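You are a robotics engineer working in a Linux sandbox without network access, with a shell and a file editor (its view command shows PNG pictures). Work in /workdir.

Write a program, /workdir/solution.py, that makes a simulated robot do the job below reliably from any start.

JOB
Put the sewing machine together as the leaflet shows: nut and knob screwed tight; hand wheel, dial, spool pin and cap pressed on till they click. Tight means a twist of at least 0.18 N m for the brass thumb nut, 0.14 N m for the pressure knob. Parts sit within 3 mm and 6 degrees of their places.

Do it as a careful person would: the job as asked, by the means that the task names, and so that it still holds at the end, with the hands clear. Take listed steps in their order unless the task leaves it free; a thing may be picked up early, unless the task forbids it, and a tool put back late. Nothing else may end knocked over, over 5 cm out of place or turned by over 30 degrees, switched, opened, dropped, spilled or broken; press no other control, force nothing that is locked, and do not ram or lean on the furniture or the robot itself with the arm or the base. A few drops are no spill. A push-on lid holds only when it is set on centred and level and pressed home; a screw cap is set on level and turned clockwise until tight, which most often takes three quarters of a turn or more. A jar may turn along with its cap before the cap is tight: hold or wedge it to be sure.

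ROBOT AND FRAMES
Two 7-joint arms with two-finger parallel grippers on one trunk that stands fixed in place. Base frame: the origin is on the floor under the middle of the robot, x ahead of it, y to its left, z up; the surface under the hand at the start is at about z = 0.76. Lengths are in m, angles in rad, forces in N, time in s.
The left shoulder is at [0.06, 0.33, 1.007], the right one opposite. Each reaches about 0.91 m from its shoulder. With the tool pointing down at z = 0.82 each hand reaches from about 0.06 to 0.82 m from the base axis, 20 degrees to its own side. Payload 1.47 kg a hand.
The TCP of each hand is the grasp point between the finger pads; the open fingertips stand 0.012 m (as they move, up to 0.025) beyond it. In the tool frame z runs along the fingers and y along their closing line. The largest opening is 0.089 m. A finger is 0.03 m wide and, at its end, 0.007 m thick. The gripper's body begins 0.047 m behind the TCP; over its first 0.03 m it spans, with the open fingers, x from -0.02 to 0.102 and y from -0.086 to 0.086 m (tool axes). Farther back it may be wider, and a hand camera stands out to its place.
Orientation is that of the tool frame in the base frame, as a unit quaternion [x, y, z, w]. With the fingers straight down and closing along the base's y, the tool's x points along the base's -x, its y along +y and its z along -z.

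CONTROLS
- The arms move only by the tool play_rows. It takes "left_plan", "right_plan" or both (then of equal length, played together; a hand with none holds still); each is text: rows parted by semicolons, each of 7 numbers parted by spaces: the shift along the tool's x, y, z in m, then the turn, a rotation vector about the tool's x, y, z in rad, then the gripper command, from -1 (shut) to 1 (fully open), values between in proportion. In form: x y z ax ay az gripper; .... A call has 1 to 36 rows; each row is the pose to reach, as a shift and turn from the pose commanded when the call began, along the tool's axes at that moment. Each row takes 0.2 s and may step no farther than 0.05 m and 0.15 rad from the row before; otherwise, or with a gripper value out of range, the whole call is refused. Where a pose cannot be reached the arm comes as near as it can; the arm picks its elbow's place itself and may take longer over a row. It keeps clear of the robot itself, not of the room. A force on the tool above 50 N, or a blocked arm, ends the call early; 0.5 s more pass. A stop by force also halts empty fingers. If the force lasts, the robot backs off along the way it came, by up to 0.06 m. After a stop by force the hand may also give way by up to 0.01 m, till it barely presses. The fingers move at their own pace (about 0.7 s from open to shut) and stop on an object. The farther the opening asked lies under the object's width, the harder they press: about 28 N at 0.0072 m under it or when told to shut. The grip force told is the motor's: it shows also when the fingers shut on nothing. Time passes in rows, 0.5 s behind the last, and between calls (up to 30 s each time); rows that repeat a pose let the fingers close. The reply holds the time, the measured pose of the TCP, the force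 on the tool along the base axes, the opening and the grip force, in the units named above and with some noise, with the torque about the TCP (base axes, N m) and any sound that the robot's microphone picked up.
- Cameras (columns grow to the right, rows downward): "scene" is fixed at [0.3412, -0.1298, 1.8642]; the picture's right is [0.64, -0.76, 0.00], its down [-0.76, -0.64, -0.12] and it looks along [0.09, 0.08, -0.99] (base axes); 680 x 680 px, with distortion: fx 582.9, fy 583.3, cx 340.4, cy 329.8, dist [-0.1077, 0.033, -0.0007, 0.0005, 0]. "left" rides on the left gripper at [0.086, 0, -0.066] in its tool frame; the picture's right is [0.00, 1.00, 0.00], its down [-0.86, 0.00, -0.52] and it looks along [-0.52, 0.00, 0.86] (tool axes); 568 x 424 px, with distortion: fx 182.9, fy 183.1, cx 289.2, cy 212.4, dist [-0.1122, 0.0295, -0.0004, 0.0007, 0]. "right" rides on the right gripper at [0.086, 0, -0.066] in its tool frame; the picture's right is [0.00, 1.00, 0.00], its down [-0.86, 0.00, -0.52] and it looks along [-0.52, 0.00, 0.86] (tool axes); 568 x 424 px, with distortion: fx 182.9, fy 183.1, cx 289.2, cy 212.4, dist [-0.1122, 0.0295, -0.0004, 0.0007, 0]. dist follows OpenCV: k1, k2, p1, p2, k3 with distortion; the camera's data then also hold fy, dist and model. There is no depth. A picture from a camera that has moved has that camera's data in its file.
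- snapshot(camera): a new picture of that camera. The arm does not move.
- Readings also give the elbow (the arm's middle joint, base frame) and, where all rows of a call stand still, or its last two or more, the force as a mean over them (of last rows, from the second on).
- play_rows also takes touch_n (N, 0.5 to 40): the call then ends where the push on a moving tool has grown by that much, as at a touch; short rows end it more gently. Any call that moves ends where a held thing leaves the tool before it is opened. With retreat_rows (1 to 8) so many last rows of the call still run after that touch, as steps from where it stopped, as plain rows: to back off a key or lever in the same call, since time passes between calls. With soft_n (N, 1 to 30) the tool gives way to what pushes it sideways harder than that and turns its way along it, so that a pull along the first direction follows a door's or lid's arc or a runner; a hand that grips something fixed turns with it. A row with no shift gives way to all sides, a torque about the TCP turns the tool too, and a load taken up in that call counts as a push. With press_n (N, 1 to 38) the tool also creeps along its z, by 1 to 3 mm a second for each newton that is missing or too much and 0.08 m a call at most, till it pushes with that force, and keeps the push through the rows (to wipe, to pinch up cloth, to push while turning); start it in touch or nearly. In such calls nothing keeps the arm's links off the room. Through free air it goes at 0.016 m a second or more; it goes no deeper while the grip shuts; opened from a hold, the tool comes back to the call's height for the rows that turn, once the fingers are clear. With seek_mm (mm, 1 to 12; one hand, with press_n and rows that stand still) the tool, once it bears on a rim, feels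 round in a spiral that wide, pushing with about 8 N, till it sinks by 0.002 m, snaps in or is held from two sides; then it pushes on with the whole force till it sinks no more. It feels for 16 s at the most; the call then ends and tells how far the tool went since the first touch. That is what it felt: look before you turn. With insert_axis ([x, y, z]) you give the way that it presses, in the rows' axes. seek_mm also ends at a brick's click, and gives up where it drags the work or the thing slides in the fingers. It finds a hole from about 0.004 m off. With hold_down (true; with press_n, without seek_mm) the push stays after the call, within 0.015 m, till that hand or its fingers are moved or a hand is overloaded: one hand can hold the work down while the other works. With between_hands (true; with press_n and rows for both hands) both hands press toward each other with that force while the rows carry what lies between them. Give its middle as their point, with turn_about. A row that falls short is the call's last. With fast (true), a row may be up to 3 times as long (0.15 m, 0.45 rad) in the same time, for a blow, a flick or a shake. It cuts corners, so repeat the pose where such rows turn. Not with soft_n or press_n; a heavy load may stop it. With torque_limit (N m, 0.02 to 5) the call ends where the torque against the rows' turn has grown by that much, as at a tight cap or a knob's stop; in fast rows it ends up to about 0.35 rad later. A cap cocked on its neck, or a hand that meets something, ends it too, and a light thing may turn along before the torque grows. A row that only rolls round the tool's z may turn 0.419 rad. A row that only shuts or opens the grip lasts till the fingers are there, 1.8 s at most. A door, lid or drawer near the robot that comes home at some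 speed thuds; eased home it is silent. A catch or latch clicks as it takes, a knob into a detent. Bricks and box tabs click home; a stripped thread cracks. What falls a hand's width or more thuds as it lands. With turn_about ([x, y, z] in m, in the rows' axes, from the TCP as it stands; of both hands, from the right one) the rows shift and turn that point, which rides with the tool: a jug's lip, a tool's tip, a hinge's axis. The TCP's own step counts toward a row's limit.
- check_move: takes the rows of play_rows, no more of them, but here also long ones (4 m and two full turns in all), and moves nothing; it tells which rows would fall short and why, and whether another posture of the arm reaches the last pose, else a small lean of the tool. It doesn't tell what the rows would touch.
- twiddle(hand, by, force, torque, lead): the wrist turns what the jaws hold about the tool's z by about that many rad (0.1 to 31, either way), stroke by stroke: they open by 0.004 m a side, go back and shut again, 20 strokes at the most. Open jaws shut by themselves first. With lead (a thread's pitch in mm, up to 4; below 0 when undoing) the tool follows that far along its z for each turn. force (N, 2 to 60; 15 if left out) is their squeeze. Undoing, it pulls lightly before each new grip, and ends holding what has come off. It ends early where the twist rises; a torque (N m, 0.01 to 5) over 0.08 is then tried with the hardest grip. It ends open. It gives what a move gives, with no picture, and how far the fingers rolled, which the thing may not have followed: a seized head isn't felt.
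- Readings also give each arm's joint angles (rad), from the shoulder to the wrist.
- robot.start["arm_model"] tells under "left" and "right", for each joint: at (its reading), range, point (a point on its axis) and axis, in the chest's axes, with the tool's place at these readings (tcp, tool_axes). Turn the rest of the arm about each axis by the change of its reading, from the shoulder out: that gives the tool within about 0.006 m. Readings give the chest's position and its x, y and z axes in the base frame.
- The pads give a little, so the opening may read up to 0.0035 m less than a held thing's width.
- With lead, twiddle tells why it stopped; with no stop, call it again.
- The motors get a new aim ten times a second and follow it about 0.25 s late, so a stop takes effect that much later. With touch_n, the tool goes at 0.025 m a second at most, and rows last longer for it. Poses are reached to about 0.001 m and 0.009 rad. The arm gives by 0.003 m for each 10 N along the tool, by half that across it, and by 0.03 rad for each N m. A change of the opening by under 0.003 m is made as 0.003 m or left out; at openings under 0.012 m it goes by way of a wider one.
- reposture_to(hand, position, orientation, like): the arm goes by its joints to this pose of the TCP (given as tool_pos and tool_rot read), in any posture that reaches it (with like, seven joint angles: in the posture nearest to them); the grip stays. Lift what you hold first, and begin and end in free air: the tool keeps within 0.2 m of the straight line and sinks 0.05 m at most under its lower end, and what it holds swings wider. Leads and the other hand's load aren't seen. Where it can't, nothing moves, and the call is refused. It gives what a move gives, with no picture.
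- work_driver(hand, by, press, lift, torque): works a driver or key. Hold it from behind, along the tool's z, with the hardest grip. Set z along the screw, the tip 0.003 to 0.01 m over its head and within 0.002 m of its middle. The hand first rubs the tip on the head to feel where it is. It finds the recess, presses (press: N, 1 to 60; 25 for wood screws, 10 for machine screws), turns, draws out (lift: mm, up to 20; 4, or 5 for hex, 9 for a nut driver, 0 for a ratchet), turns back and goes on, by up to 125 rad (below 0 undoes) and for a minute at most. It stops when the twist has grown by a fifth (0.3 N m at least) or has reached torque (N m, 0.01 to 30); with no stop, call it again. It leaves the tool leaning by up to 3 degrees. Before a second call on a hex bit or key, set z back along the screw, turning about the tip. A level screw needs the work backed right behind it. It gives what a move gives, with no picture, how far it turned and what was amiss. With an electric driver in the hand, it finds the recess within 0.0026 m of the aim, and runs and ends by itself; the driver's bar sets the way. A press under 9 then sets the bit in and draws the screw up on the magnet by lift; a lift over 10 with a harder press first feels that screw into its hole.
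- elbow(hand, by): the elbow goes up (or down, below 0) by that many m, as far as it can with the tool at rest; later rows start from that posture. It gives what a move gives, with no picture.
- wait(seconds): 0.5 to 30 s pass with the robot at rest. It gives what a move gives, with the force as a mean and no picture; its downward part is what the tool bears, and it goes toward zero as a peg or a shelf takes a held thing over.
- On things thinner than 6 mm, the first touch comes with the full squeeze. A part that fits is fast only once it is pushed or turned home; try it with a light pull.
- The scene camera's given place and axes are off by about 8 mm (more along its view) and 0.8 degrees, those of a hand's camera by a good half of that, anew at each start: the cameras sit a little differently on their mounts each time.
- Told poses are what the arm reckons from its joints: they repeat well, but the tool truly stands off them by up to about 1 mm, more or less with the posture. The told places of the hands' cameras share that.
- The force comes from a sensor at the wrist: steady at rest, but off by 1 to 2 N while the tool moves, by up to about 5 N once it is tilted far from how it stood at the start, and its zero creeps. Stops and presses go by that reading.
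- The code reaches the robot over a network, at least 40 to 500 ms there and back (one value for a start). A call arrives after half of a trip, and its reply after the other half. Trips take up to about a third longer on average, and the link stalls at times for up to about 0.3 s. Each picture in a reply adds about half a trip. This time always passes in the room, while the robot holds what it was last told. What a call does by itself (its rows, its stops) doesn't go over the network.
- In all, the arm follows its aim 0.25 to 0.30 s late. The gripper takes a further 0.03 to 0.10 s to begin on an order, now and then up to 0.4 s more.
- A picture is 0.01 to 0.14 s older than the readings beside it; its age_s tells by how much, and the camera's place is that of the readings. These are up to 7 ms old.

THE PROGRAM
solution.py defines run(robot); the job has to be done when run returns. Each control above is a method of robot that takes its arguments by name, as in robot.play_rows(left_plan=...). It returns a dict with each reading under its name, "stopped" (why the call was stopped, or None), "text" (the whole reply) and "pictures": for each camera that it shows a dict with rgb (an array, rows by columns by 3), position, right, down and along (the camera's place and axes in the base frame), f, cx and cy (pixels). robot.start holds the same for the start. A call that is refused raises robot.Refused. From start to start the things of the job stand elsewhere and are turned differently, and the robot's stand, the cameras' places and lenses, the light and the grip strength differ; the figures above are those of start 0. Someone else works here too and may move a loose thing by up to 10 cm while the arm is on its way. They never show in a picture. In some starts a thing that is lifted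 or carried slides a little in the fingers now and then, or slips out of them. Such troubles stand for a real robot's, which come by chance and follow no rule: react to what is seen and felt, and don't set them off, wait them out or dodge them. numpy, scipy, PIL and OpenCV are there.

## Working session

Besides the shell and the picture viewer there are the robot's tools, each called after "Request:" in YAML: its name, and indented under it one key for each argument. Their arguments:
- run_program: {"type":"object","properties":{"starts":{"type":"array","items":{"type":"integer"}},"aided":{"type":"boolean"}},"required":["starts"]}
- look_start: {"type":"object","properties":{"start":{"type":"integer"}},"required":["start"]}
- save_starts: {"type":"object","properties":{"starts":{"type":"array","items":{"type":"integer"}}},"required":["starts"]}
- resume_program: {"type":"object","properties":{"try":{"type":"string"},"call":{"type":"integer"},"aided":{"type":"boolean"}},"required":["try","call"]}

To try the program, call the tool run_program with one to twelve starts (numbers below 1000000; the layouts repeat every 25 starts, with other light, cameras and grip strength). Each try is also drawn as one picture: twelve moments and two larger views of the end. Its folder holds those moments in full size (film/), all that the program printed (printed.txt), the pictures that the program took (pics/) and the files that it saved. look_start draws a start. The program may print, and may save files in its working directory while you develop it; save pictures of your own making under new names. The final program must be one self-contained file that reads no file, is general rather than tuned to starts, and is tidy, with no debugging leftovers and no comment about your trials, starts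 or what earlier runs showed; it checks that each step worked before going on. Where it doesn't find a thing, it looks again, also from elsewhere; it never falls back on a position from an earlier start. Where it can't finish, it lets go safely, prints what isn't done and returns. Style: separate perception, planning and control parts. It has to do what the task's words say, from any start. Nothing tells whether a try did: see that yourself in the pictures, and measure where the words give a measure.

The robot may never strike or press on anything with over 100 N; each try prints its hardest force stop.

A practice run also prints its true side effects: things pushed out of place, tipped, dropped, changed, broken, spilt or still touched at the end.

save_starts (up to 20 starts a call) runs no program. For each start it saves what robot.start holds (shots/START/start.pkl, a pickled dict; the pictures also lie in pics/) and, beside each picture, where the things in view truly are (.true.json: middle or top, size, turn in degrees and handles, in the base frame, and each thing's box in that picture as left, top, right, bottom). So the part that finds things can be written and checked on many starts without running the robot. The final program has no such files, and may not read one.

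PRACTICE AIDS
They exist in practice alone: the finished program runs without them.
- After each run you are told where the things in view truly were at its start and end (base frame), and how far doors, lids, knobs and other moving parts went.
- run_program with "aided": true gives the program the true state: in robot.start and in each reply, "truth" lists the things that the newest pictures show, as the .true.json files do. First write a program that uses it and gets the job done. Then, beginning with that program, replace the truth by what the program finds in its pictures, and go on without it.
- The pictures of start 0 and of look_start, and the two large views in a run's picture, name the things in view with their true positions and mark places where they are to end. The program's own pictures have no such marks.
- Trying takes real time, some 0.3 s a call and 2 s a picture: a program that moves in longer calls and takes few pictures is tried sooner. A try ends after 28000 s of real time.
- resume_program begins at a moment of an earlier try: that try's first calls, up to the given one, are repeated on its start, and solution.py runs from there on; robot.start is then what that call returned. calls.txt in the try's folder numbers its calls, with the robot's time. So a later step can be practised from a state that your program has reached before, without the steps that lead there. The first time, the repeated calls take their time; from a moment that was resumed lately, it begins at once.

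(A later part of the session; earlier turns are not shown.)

```bash
cd /workdir/dev; sed -n 1,330p p2_fit.py
```

```text
# =============================================================================
# 2. Perception
# =============================================================================

# Each paint: its hue as log(red/green) and log(blue/green), the spread of both, and the least
# and greatest brightness that it shows, all relative to the bed's cream top.
PAINTS = {
    "cream": (0.02, -0.02, 0.07, 0.09, 0.35, 1.8),
    "white": (-0.01, 0.07, 0.07, 0.08, 0.45, 2.2),
    "steel": (-0.02, 0.08, 0.11, 0.13, 0.28, 2.4),
    "black": (-0.03, 0.09, 0.12, 0.13, 0.0, 0.38),
    "hole": (0.05, 0.0, 0.3, 0.4, 0.0, 0.3),
    "wood": (0.27, -0.3, 0.1, 0.15, 0.25, 0.75),
    "brass": (0.22, -0.85, 0.12, 0.22, 0.25, 1.5),
    "teal": (-0.75, 0.08, 0.3, 0.1, 0.2, 1.0),
    "green": (-0.8, -0.57, 0.25, 0.15, 0.2, 0.8),
    "pink": (0.72, 0.38, 0.25, 0.15, 0.18, 1.2),
    "red": (1.15, -0.07, 0.35, 0.18, 0.2, 1.0),
}
DIRECTIONS = 8
SURE, LIKELY, PLAUSIBLE, FAINT = 0.68, 0.62, 0.56, 0.46


class Camera:
    """What is learnt about a camera: how it truly sits on its mount, how the frame in which its
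    poses are told lies in the common one, and the colour that it gives the bed."""

    def __init__(self):
        self.mount = np.eye(4)
        self.base = np.eye(4)
        self.white = None


class View:
    """One picture with its camera, and the solids that stood in its way."""

    def __init__(self, picture, camera, blockers=Solids()):
        axes = nearest_rotation(np.c_[picture["right"], picture["down"], picture["along"]])
        self.told = frame(picture["position"], axes)
        self.camera = camera
        self.blockers = blockers.at(camera.base @ self.told @ inverse(LENS))
        self.focal = np.array([picture["f"], picture.get("fy", picture["f"])])
        self.centre = np.array([picture["cx"], picture["cy"]])
        self.lens = np.array(picture.get("dist", np.zeros(5)), float)
        self.rgb = np.asarray(picture["rgb"])

    @property
    def pose(self):
        return self.camera.base @ self.told @ self.camera.mount

    @property
    def eye(self):
        return self.pose[:3, 3]

    @functools.lru_cache(maxsize=8)
    def maps(self):
        """The smoothed picture and its slopes along columns and rows."""
        smooth = cv2.GaussianBlur(self.rgb.astype(np.float32), (0, 0), 0.6)
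        return smooth, cv2.Scharr(smooth, -1, 1, 0) / 32, cv2.Scharr(smooth, -1, 0, 1) / 32

    @functools.lru_cache(maxsize=8)
    def layers(self):
        """How well each pixel suits an edge of each direction, then each paint (0 to 255)."""
        smooth, slope_x, slope_y = self.maps()
        xx, xy, yy = (dot(a, b) for a, b in ((slope_x, slope_x), (slope_x, slope_y), (slope_y, slope_y)))
        brightness, layers = smooth.mean(-1), []
        for c, s, _ in (heading(math.pi * i / DIRECTIONS).tolist() for i in range(DIRECTIONS)):
            across = np.maximum(c * c * xx + 2 * c * s * xy + s * s * yy, 0)
            layers.append(edge_strength(np.sqrt(across), np.sqrt(np.abs(xx + yy - across)), brightness))
        white = self.camera.white
        if white is None:
            white = np.percentile(smooth[::4, ::4], 97, axis=(0, 1))
        tone = tones(smooth, white)
        return np.array([np.uint8(255 * layer + 0.5) for layer in layers + [paint_match(tone, paint) for paint in PAINTS]])

    def window(self, spot, radius, grain):
        """The piece of the picture round a spot, with pixels no finer than the grain there."""
        scale = min(1.0, np.linalg.norm(spot - self.eye) / self.focal[0] / grain)
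        box, size = self.project(spot + radius * grid(*[[-1, 1]] * 3)), np.array(self.rgb.shape[1::-1])
        low = np.clip(box.min(0) - 4 / scale, 0, size - 40).astype(int)
        high = np.clip(box.max(0) + 4 / scale, low + 40, size).astype(int)
        piece = copy.copy(self)
        piece.rgb = cv2.resize(self.rgb[low[1]:high[1], low[0]:high[0]], None, fx=scale, fy=scale,
                               interpolation=cv2.INTER_AREA)
        piece.focal, piece.centre = self.focal * scale, (self.centre - low + 0.5) * scale - 0.5
        return piece

    def project(self, points):
        p = carry(inverse(self.pose), points)
        depth = np.maximum(p[..., 2], 0.2 * np.linalg.norm(p, axis=-1))
        x, y = p[..., 0] / depth, p[..., 1] / depth
        k1, k2, p1, p2, k3 = self.lens
        r = x * x + y * y
        radial = 1 + r * (k1 + r * (k2 + r * k3))
        return self.centre + self.focal * np.stack([x * radial + 2 * p1 * x * y + p2 * (r + 2 * x * x),
                                                    y * radial + 2 * p2 * x * y + p1 * (r + 2 * y * y)], -1)

    def inside(self, pixels, border=4):
        height, width = self.rgb.shape[:2]
        return ((pixels[..., 0] > border) & (pixels[..., 0] < width - 1 - border)
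                & (pixels[..., 1] > border) & (pixels[..., 1] < height - 1 - border))

    def sees(self, points, solids):
        return self.inside(self.project(points)) & ~(solids + self.blockers).hide(points, self.eye)


def tones(rgb, white):
    """Hue (two numbers) and brightness of colours, on a log scale relative to the white."""
    red, green, blue = np.moveaxis(np.log(rgb / np.float32(white) + np.float32(0.04)), -1, 0)
    return red - green, blue - green, np.maximum(np.maximum(red, green), blue)


def paint_match(tone, paint):
    red, blue, red_spread, blue_spread, darkest, brightest = PAINTS[paint]
    light = tone[2] - np.clip(tone[2], math.log(darkest + 0.04), math.log(brightest + 0.04))
    miss = ((tone[0] - red) / red_spread) ** 2 + ((tone[1] - blue) / blue_spread) ** 2 + (light / 0.15) ** 2
    return 1 / (1 + (miss / 4) ** 2)


def sample(image, pixels, method=cv2.INTER_LINEAR):
    grid = pixels.reshape(len(pixels), -1, 2).astype(np.float32)
    values = cv2.remap(image, grid, None, method, borderMode=cv2.BORDER_REPLICATE)
    return values.reshape(pixels.shape[:-1] + image.shape[2:])


def edge_strength(across, along, brightness):
    """How surely a slope across a line, against that along it, is an edge (0 to 1)."""
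    power = np.maximum(across ** 2 - 1.5 * along ** 2, 0)
    return power / (power + (1.6 + 0.022 * brightness) ** 2)


class Trace:
    """The edges of a shape that one view shows, and the picture's edges next to each sample."""

    def __init__(self, shape, pose, view, others, reach=None):
        self.view = view
        points, weight = shape.outline(carry(inverse(pose), view.eye))
        index = np.flatnonzero(weight > 0)
        self.index = index[view.sees(carry(pose, points[index]), shape.solids.at(pose) + others)]
        self.points = points[self.index]
        self.pixels = view.project(carry(pose, self.points))
        edges = shape.edges[self.index]
        run = view.project(carry(pose, self.points + edges[:, 3:6] * edges[:, 14:15])) - self.pixels
        self.weight = weight[self.index] * np.minimum(np.linalg.norm(run, axis=1), 3.0)
        self.tangent = unit(run)
        self.normal = self.tangent[:, ::-1] * [1, -1]
        if reach and len(self.index):
            self._probe(reach)

    def _probe(self, reach):
        offsets = np.arange(-reach - 0.5, reach + 0.6, 0.5)
        line = self.pixels[:, None] + offsets[:, None] * self.normal[:, None]
        spots = line[:, :, None] + np.array([-0.7, 0.7])[:, None] * self.tangent[:, None, None]
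        smooth, slope_x, slope_y = self.view.maps()
        gx, gy = (sample(slope, spots, cv2.INTER_CUBIC).mean(2) for slope in (slope_x, slope_y))
        nx, ny = self.normal.T[:, :, None, None]
        across = np.linalg.norm(gx * nx + gy * ny, axis=-1)
        along = np.linalg.norm(gx * ny - gy * nx, axis=-1)
        before, here, after = across[:, :-2], across[:, 1:-1], across[:, 2:]
        peak = (here >= before) & (here > after)
        self.offsets = offsets[1:-1] + peak * 0.25 * (before - after) / (before - 2 * here + after - 1e-6)
        dominance = here / (ndimage.maximum_filter1d(across, 11, axis=1)[:, 1:-1] + 1e-6)
        self.strength = (peak * np.minimum(1, 2.5 * dominance) ** 2
                         * edge_strength(across, along, sample(smooth, line).mean(-1))[:, 1:-1])

    def misses(self, pixels, spread):
        """For samples now at these pixels: the way to the likeliest edge, and its support."""
        gap = self.offsets - dot(pixels - self.pixels, self.normal)[:, None]
        support = self.strength * np.exp(-0.5 * (gap / spread) ** 2)
        best = support.argmax(1)[:, None]
        return np.take_along_axis(gap, best, 1)[:, 0], np.take_along_axis(support, best, 1)[:, 0]

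    def slopes(self, pose, with_mount=False):
        """Where the samples are, and how far each moves along its normal as the pose (and the
        camera's mount) is nudged."""
        points = carry(pose, self.points)
        moved = self.view.project(points[:, None] + np.r_[np.eye(3), [np.zeros(3)]] * 1e-5)
        push = dot(moved[:, :3] - moved[:, 3:], self.normal[:, None]) / 1e-5
        slopes = np.c_[push, np.cross(points - pose[:3, 3], push)]
        if with_mount:
            axes = self.view.pose[:3, :3]
            slopes = np.c_[slopes, -push @ axes, -np.cross(points - self.view.eye, push) @ axes]
        return moved[:, 3], slopes


def traces_of(shape, pose, views, others, reach):
    traces = (Trace(shape, pose, view, others, reach) for view in views)
    return [trace for trace in traces if len(trace.index) > 3]


EDGE_NOISE = 0.9


def slack(shift, turn_, axes=np.eye(3)):
    """The stiffness of a pose that may stray by so many millimetres along the axes, and so many
    degrees about them."""
    scaled = np.kron(np.eye(2), axes) / np.r_[np.broadcast_to(shift, 3) * MM, np.broadcast_to(turn_, 3) * DEG]
    return scaled @ scaled.T


MOUNT_SLACK = slack((5, 5, 9), 0.6)


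def fit_pose(shape, pose, views, stray, others=Solids(), spreads=(2.5, 1.2, 0.7), prior=None,
             camera=None):
    """The pose near the given one that lays the shape's edges on those of the pictures, straying
    little from the prior.  Where the views' camera is given, its mount is fitted as well."""
    prior = pose if prior is None else prior
    stiffness = linalg.block_diag(stray, MOUNT_SLACK) if camera else stray
    for spread in spreads:
        traces = traces_of(shape, pose, views, others, math.ceil(2.2 * spread + 0.5))
        for narrowing in (1.0, 0.85, 0.7):
            back = difference(prior, pose)
            if camera:
                back = np.r_[back, difference(np.eye(4), camera.mount)]
            matrix, pull = stiffness.copy(), stiffness @ back
            for trace in traces:
                pixels, slopes = trace.slopes(pose, bool(camera))
                gap, support = trace.misses(pixels, spread * narrowing)
                weight = trace.weight * support / EDGE_NOISE ** 2
                matrix += slopes.T @ (slopes * weight[:, None])
                pull += slopes.T @ (weight * gap)
            step = np.linalg.solve(matrix, pull)
            pose = nudged(pose, step[:6])
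            if camera:
                camera.mount = camera.mount @ nudged(np.eye(4), step[6:])
    return pose


def visible_skin(shape, pose, view, others, most=80):
    """Some of the skin samples that a view shows, their layers, and the pixels that each stands for."""
    eye = carry(inverse(pose), view.eye)
    sight = eye - shape.skin[:, :3]
    facing = dot(unit(sight), shape.skin[:, 3:6])
    index = np.flatnonzero(facing > 0.2)
    share = min(1, most / max(len(index), 1))
    index = index[np.arange(len(index)) * 0.618 % 1 <= share]
    index = index[view.sees(carry(pose, shape.skin[index, :3]), shape.solids.at(pose) + others)]
    area = facing[index] * shape.skin[index, 6] * view.focal[0] ** 2 / dot(sight[index], sight[index])
    layers = [DIRECTIONS + list(PAINTS).index(paint) for paint in shape.paints[index]]
    return shape.skin[index, :3], np.array(layers, int), area / share


def look_up(view, points, layers):
    """The values of those layers of the view at the points; 0.4, for no news, outside of it."""
    pixels = view.project(points)
    inside = view.inside(pixels, 0)
    pixels = (pixels * inside[..., None] + 0.5).astype(int)
    return np.where(inside, view.layers()[layers, pixels[..., 1], pixels[..., 0]] / 255, 0.4)


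SKIN_WEIGHT = 0.15


def sweep(shape, pose, shifts, views, others=Solids(), edges=True):
    """The evidence for the shape at the pose with each of the shifts."""
    evidence = np.zeros(len(shifts))
    for view in views:
        points, layers, weights = visible_skin(shape, pose, view, others, 60 if edges else 200)
        weights = weights * SKIN_WEIGHT
        if edges:
            trace = Trace(shape, pose, view, others)
            keep = slice(None, None, 1 + len(trace.points) // 90)
            angles = np.arctan2(trace.normal[keep, 1], trace.normal[keep, 0])
            points = np.r_[points, trace.points[keep]]
            layers = np.r_[layers, np.round(angles / math.pi * DIRECTIONS).astype(int) % DIRECTIONS]
            weights = np.r_[weights, trace.weight[keep] * keep.step]
        evidence += (look_up(view, carry(pose, points) + shifts[:, None], layers) - 0.4) @ weights
    return evidence


def best_guess(shape, poses, shifts, views, others=Solids()):
    """That of the poses, with that of the shifts, for which there is the most evidence."""
    evidence = np.array([sweep(shape, pose, shifts, views, others) for pose in poses])
    pose, shift = np.unravel_index(evidence.argmax(), evidence.shape)
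    return shifted(poses[pose], shifts[shift])


class Match:
    """How well the pictures bear out a shape at a pose."""

    def __init__(self, shape, pose, views, others=Solids()):
        self.pose = pose
        found = length = painted = area = 1e-9
        for trace in traces_of(shape, pose, views, others, 2):
            found += trace.weight @ trace.misses(trace.pixels, 0.7)[1]
            length += trace.weight.sum()
            points, layers, areas = visible_skin(shape, pose, trace.view, others)
            painted += look_up(trace.view, carry(pose, points), layers) @ areas
            area += areas.sum()
        self.length = length
        self.edges, self.paint = found / (length + 1), painted / (area + 1)
        self.evidence = found - 0.4 * length + SKIN_WEIGHT * (painted - 0.4 * area)
        self.grade = 0.65 * (found + 10) / (length + 40) + 0.35 * min(self.paint, self.edges + 0.32)


def find_kit(world, views):
    """Where the kit roughly lies, by the colours of the board, the bed and the racked arm."""
    arm = world.parts["machine arm"]
    shape = Shape(10).joined(world.board, np.eye(4)).joined(world.bed, np.eye(4)).joined(arm.shape, arm.rack)
    up = np.flatnonzero(shape.skin[:, 5] > 0.9)
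    chosen = np.concatenate([np.random.default_rng(0).choice(up[shape.paints[up] == paint], count)
                             for paint, count in (("cream", 50), ("hole", 15), ("teal", 35), ("wood", 40))])
    points = shape.skin[chosen, :3]
    layers = np.array([DIRECTIONS + list(PAINTS).index(paint) for paint in shape.paints[chosen]])
    centre, yaw = np.array([0.52, 0, TABLE_HEIGHT + BOARD_THICKNESS]), 0.0
    for reach, step, swing, pace in ((0.3, 0.02, 180, 10), (0.03, 0.005, 8, 2)):
        places = centre + grid(np.arange(-reach, reach + MM, step), np.arange(-reach, reach + MM, step), [0])
        yaws = yaw + np.arange(-swing, swing + 1, pace) * DEG
        scores = np.array([sum(look_up(view, places[:, None] + points @ turn(Z * angle).T, layers).mean(1)
                               for view in views) / len(views) for angle in yaws])
        best = np.unravel_index(scores.argmax(), scores.shape)
        yaw, centre = yaws[best[0]], places[best[1]]
    return frame(centre, turn(Z * yaw))


def align_bed(world, views):
    """The bed's pose, sought round the kit's rough place."""
    shifts = grid(*[np.arange(-36, 37, 3) * MM] * 2, [0])
    turned = [world.kit @ frame(axes=turn(Z * angle * DEG)) for angle in np.arange(-7.5, 8, 1.5)]
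    start = best_guess(world.bed, turned, shifts, views)
    return fit_pose(world.bed, start, views, slack((3, 3, 0.1), (0.02, 0.02, 2)))


def measure_white(world, views):
    """The colour that a camera gives the bed's top."""
    top = world.bed.skin[(world.bed.paints == "cream") & (world.bed.skin[:, 5] > 0.9), :3]
    points = carry(world.kit, top)
    colours = [sample(view.maps()[0], view.project(points))[view.sees(points, world.solids())] for view in views]
```

```bash
cd /workdir/dev; sed -n 331,625p p2_fit.py
```

```text
    return np.percentile(np.concatenate(colours), 70, axis=0)


def fit_mount(shape, pose, views, spot, others):
    """Finds a shape in each of a hand's pictures by itself, then the camera's mount and the
    shape's pose on which they all agree at the spot."""
    camera = views[0].camera
    shifts = grid(*[np.arange(-26, 27, 2) * MM] * 2, np.arange(-20, 21, 4) * MM)
    effects, misses = [], []
    for view in views:
        start = best_guess(shape, [pose], shifts, [view], others)
        seen = carry(fit_pose(shape, start, [view], slack(3, 1), others), spot)
        axes = view.pose[:3, :3]
        effects.append(np.c_[np.eye(3), -axes, -np.cross(axes.T, seen - view.eye).T])
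        misses.append(seen - carry(pose, spot))
    effects, misses, trust = np.array(effects), np.array(misses), np.full(len(views), MM ** -2)
    for _ in range(8):
        matrix = linalg.block_diag(np.eye(3) / 0.01 ** 2, MOUNT_SLACK) + np.einsum("n,nki,nkj->ij", trust, effects, effects)
        step = np.linalg.solve(matrix, np.einsum("n,nki,nk->i", trust, effects, misses))
        trust = 1 / (MM ** 2 + np.sum(np.square(effects @ step - misses), 1) / 2)
    camera.mount = camera.mount @ nudged(np.eye(4), step[3:])
    return fit_pose(shape, shifted(pose, step[:3]), views, slack(5, (0.1, 0.1, 2)), others,
                    (3, 2, 1.2, 0.8), camera=camera)


def attitudes(part, upright):
    """The ways in which a part may lie: on its seat, or else leaning or fallen over."""
    pace = np.clip(2.5 * MM / part.radius, 5 * DEG, 15 * DEG)
    sweep_ = 2 * math.pi / len(part.spins)
    yaws = [0.0] if part.round else np.arange(0, sweep_ - 0.01, pace if upright else 1.5 * pace)
    if upright:
        return [turn(Z * yaw) for yaw in yaws]
    if not part.small:
        leans = [(12, 4), (180, 1)] if not part.round else [(90, 36), (180, 1)]
    elif part.round:
        leans = [(16, 6), (32, 10), (50, 14), (70, 16), (90, 20)] + [(125, 12), (155, 6), (180, 1)] * (not part.flips)
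    else:
        leans = [(22, 6), (45, 8), (180, 1)]
    turns = [turn(heading(2 * math.pi * i / count) * lean * DEG) @ turn(Z * yaw)
             for lean, count in leans for i in range(count) for yaw in yaws]
    if not part.round and part.small:
        turns += [turn(Z * yaw) @ turn(side * math.pi / 2) for yaw in np.arange(0, 2 * math.pi, pace) for side in (X, Y)]
    return turns


def best_views(views, spot, solids, count):
    """The views that show a spot best: near ones, from different sides."""
    around = spot + 0.012 * np.array([X, Y, Z, -X, -Y])
    costs = np.array([math.log(np.linalg.norm(view.eye - spot)) + 3 * (1 - view.sees(around, solids).mean())
                      for view in views])
    sides, chosen = unit([view.eye - spot for view in views]), []
    while len(chosen) < count and costs.min() < 0.6:
        chosen.append(views[costs.argmin()])
        costs += 0.6 * np.exp(-np.sum(np.square(sides - sides[costs.argmin()]), 1) / 0.15)
        costs[views.index(chosen[-1])] = np.inf
    return chosen


def settle(part, pose, views, others, stray=None, spreads=(2.0, 1.2, 0.7)):
    """Fits the part near a pose and tells how well it matches.  Long straight edges count for
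    less, since other things have them too."""
    stray = slack(4, 8) if stray is None else stray
    match = Match(part.shape, fit_pose(part.shape, pose, views, stray, others, spreads), views, others)
    match.grade -= 0.0 if part.small or part.round else 0.08
    return match


def squared(part, pose):
    """The pose after the part is turned about its middle till its axis is plumb or level."""
    axis = pose[:3, 2]
    axes = turn_between(axis, axis * ((0, 0, 1) if abs(axis[2]) > 0.7 else (1, 1, 0))) @ pose[:3, :3]
    return frame(carry(pose, part.middle) - axes @ part.middle, axes)


def levelled(part, match, views, others):
    """A part that seems to stand or lie nearly square is taken as square, if that fits about as well."""
    pose = squared(part, match.pose)
    if angle_between(pose[:3, 2], match.pose[:3, 2]) > 9 * DEG or part.radius > 0.07:
        return match
    level = settle(part, pose, views, others, slack(3, (0.02, 0.02, 5)), (1.2, 0.7))
    return level if level.evidence > match.evidence - 0.05 * match.length else match


def right_way_up(part, match, views, others):
    """The match, or that of the part turned over, if that fits clearly better."""
    if part.flips or not part.small:
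        return match
    over = levelled(part, settle(part, match.pose @ part.flip, views, others), views, others)
    return over if over.evidence > match.evidence + 0.03 * match.pose[2, 2] * match.length else match


def grounded(world, part, match, views, others):
    """The height of a small part that rests on the board or the table is known better than
    pictures tell it."""
    hull = carry(match.pose, part.hull)
    lowest = hull[hull[:, 2] < hull[:, 2].min() + MM]
    gap = hull[:, 2].min() - np.median(world.floor(lowest))
    if not part.small or abs(gap) > 3 * MM or world.over_bed(lowest).any():
        return match
    rested = settle(part, shifted(match.pose, -0.8 * gap * Z), views, others, slack((2, 2, 0.02), (0.02, 0.02, 2)), (1.2, 0.7))
    rested.grade = max(rested.grade, match.grade)
    return rested


def well_seen(part):
    """Whether one picture tells the part's depth and tilt."""
    return not (part.small or part.round)


def revised(part, pose, match, views, others):
    """The match's pose in place of the pose believed so far, if the pictures call for that."""
    gain = match.evidence - Match(part.shape, pose, views, others).evidence
    return match.pose if match.grade > FAINT and (well_seen(part) or gain > 0.12 * match.length) else pose


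def recognise(part, spot, floors, views, others, upright):
    """The best match of the part with its middle near the spot and its underside between the floors."""
    step = np.clip(part.radius / 11, 1.5 * MM, 5 * MM)
    pieces = [view.window(spot, part.radius + 8 * step, 0.7 * step) for view in views]
    shifts = grid(*[np.arange(-6, 7) * step] * 2, np.arange(0, np.ptp(floors) + 2 * MM, max(step, 3 * MM)))
    options = []
    for axes in attitudes(part, upright):
        pose = frame(np.r_[(spot - axes @ part.middle)[:2], min(floors) - (part.hull @ axes[2]).min()], axes)
        evidence = sweep(part.shape, pose, shifts, pieces, others)
        options.append((evidence.max(), shifted(pose, shifts[evidence.argmax()])))
    options.sort(key=lambda option: -option[0])
    rough = [fit_pose(part.shape, pose, pieces, slack(4, 8), others, (1.5, 1.0)) for _, pose in options[:4]]
    best = max((settle(part, pose, views, others) for pose in rough), key=lambda match: match.evidence)
    return levelled(part, best, views, others)


def follow_part(part, pose, views, others, reach=4.5 * MM):
    """The best match of a part that lies about as it did, up to the reach away."""
    pieces = [view.window(carry(pose, part.middle), part.radius + 2 * reach, reach / 4) for view in views]
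    shifts = grid(*[np.linspace(-reach, reach, 7)] * 3)
    start = best_guess(part.shape, [pose], shifts, pieces, others)
    return max((settle(part, guess, views, others) for guess in (pose, start)), key=lambda match: match.evidence)


def settle_load(part, tool, pose, view, others):
    """Fits a held part near a pose; the pads let it slide and swing, but only between them."""
    stray = slack((0.3, 0.3, 3), 1e3) + slack((1e3, 0.3, 1e3), (0.7, 4, 0.7), tool[:3, :3])
    return settle(part, pose, [view], others, stray)


def follow_load(part, tool, grip, view, others):
    """The best match of a held part, which may have sunk or swung between the fingers."""
    pose, pads = tool @ grip, carry(tool, Z * 0.015)
    shifts, angles = np.outer(np.arange(-4, 13, 1.5) * MM, -way_out(tool)), range(-18, 19, 3)
    kept = settle_load(part, tool, pose, view, others)
    if well_seen(part) and kept.grade < LIKELY:
        shifts, angles = grid(np.arange(-12, 13, 2), [0], np.arange(-12, 13, 2)) @ tool[:3, :3].T * MM, range(-40, 41, 2)
    swings = [frame(pads, turn(tool[:3, 1] * angle * DEG)) @ frame(-pads) @ pose for angle in angles]
    slid = settle_load(part, tool, best_guess(part.shape, swings, shifts, [view], others), view, others)
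    return slid if slid.grade > kept.grade + 0.05 and slid.evidence > kept.evidence else kept


def follow_assembly(world, name, views, stray, others=Solids()):
    """The best match of the bed or a part, with all that is fitted to it, near its last pose."""
    shape, pose = world.assembly(name), world.pose(name)
    match = Match(shape, fit_pose(shape, pose, views, stray, others, (2.0, 1.2, 0.7)), views, others)
    if match.grade > LIKELY:
        return match
    shifts = grid(*[np.arange(-15, 16, 1.5) * MM] * 2, [0])
    turned = [pose @ frame(axes=turn(Z * angle * DEG)) for angle in range(-6, 7)]
    pose = fit_pose(shape, best_guess(shape, turned, shifts, views, others), views,
                    slack((2, 2, 0.1), (0.01, 0.01, 1)), others)
    moved = Match(shape, pose, views, others)
    return moved if moved.grade > match.grade + 0.05 else match


def identify(world, part, spot, views, upright):
    """The best match of a part that lies loose near the spot, upright or not."""
    others = world.solids(part.name).near(spot, 0.3)
    views = best_views(views, spot, others, 4)
    floors = world.floor(spot + grid(*[np.linspace(-1, 1, 7) * 0.8 * part.radius] * 2, [0]))
    floors = floors[np.abs(floors - np.median(floors)) < 0.02] if part.small else floors[floors < spot[2]]
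    if not views or not len(floors):
        return Match(part.shape, frame(spot), [])
    return recognise(part, spot, floors, views, others, upright)


class Chart:
    """Pictures merged into one flat map of the table, to tell where a part is worth looking for."""

    CELL = 3 * MM

    def __init__(self, world, views, solids):
        xs, ys = np.arange(-0.24, 0.35, self.CELL), np.arange(-0.54, 0.54, self.CELL)
        places = carry(world.kit, grid(xs, ys, [0]))
        places[:, 2] = world.floor(places) + 10 * MM
        self.places = places.reshape(len(xs), len(ys), 3)
        coarse, colours, weights = self.places[1::3, 1::3], 0.0, 1e-3
        for view in views:
            seen = view.sees(coarse.reshape(-1, 3), solids).reshape(coarse.shape[:2])
            seen = cv2.resize(np.float32(seen), self.places.shape[1::-1]) > 0.9
            sight = self.places - view.eye
            weight = (seen * sight[..., 2] ** 4 / dot(sight, sight) ** 5)[..., None]
            colours += weight * sample(view.maps()[0], view.project(self.places)) / view.camera.white
            weights += weight
        self.seen = weights[..., 0] > 20
        tone = np.array(tones(colours / weights, 1.0), np.float32)
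        self.paints = {paint: paint_match(tone, paint) for paint in PAINTS}
        self.tone = tone / np.float32([0.2, 0.2, 0.45])[:, None, None]
        outside = np.maximum(np.abs(grid(xs, ys)) - [0.17, 0.34], 0).max(1)
        on_bed = places[:, 2] > world.kit[2, 3] + 0.025
        self.likely = (1 / (1 + (outside / 0.15) ** 2) - 0.3 * on_bed).reshape(self.seen.shape) * (xs > -0.21)[:, None]

    def _at(self, layers, offset):
        return np.roll(layers, tuple(-np.round(offset[:2] / self.CELL).astype(int)), (-2, -1))

    def _contrast(self, inside, outside, inner, outer):
        """For each pair of offsets and each place, how unlike the two are there (0 to 1)."""
        power = np.array([np.where(self._at(self.seen, b), np.square(self._at(inside, a) - self._at(outside, b)).sum(0), 0.7)
                          for a, b in zip(inner, outer)])
        return power / (1 + power)

    def _small(self, part, match, rays):
        def blurred(layers):
            return ndimage.gaussian_filter(layers, 4 * MM / self.CELL, axes=(-2, -1))
        tone = blurred(self.tone)
        mottle = np.sqrt(np.maximum(blurred(np.square(self.tone)) - np.square(tone), 0).sum(0, keepdims=True))
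        features = np.r_[tone, 1.5 * mottle]
        contrast = self._contrast(features, features, 0 * rays, (part.radius + 8 * MM) * rays)
        across = np.maximum(*np.split(contrast, 2)).min(0)
        return blurred(np.sqrt(across * contrast.mean(0)) * np.sqrt(blurred(match)))

    def _large(self, part, match, rays):
        half = np.ptp(part.hull, axis=0) / 2 * [1, 1, 0]
        rim = rays / np.abs(rays).max(1, keepdims=True)
        scores = []
        for yaw in np.arange(0, 180, 7.5) * DEG:
            inner, outer = ((rim * half + np.trunc(rim * 1.01) * step) @ turn(Z * yaw) for step in (-6 * MM, 6 * MM))
            contrast = np.exp(np.log(0.05 + self._contrast(self.tone, self.tone, inner, outer)).mean(0))
            scores.append(contrast * np.mean([self._at(match, offset) for offset in inner], 0))
        return np.max(scores, 0)

    def spots(self, part, known):
        """Likely places of the part's middle, away from the known solids, each with a score."""
        areas, paints = part.shape.skin[:, 6], part.shape.paints
        match = self.seen * np.max([self.paints[paint] for paint in set(paints)
                                    if areas[paints == paint].sum() > 0.25 * areas.sum()], 0)
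        rays = np.array([heading(angle) for angle in np.arange(16) * math.pi / 8])
        score = (self._small if part.round or part.small else self._large)(part, match, rays) * self.likely
        peaks = (score == ndimage.maximum_filter(score, round(1.6 * part.radius / self.CELL))) & (score > 0.1)
        rows = np.c_[self.places[peaks], score[peaks]]
        return rows[known.clearance(rows[:, :3]) > 4 * MM]


class Search:
    """A set of pictures in which parts are looked for.  Glare can hide a part in one picture, so
    halves of the set are charted as well as the whole."""

    def __init__(self, world, views):
        self.world, self.views = world, views
        solids = world.solids(*[part.name for part in world.parts.values() if not part.fitted and part.radius < 0.1])
        self.charts = [Chart(world, some, solids) for some in (views, views[::2], views[1::2]) if some]

    def spots(self, part, count):
        known = self.world.part_solids(part.name)
        rows = np.concatenate([chart.spots(part, known) - [0, 0, 0, 0.1 * (chart is not self.charts[0])]
                               for chart in self.charts])
        rows, chosen = rows[part.handled | ~self.world.over_bed(rows[:, :3])], []
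        for row in rows[np.argsort(-rows[:, 3])]:
            if all(np.linalg.norm(row[:2] - other[:2]) > 0.5 * part.radius for other in chosen):
                chosen.append(row)
            if len(chosen) == count:
                break
        return [(row[:3], row[3]) for row in chosen]

    def matches(self, part, count, fallen, enough=LIKELY):
        """Matches of the part, best first: standing at so many spots, then fallen over at so
        many of those that promised most, till one is good enough."""
        matches, promising = [], []

        def try_spot(spot, upright):
            match = identify(self.world, part, spot, self.views, upright)
            matches.extend([match] * bool(self.world.allows(part, match.pose)))
            return match.grade

        def best():
            return max((match.grade for match in matches), default=0.0)

        for spot, score in self.spots(part, count):
            if best() < LIKELY:
                promising.append((try_spot(spot, True) + 0.5 * score, spot))
        for rank, (_, spot) in enumerate(sorted(promising, key=lambda pair: -pair[0])[:fallen]):
            if best() < (enough if rank else LIKELY):
                try_spot(spot, False)
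        distinct = []
        for match in sorted(matches, key=lambda match: -match.grade):
            middle = carry(match.pose, part.middle)
            if all(np.linalg.norm(middle - carry(other.pose, part.middle)) > part.radius for other in distinct):
                distinct.append(match)
        return distinct
```

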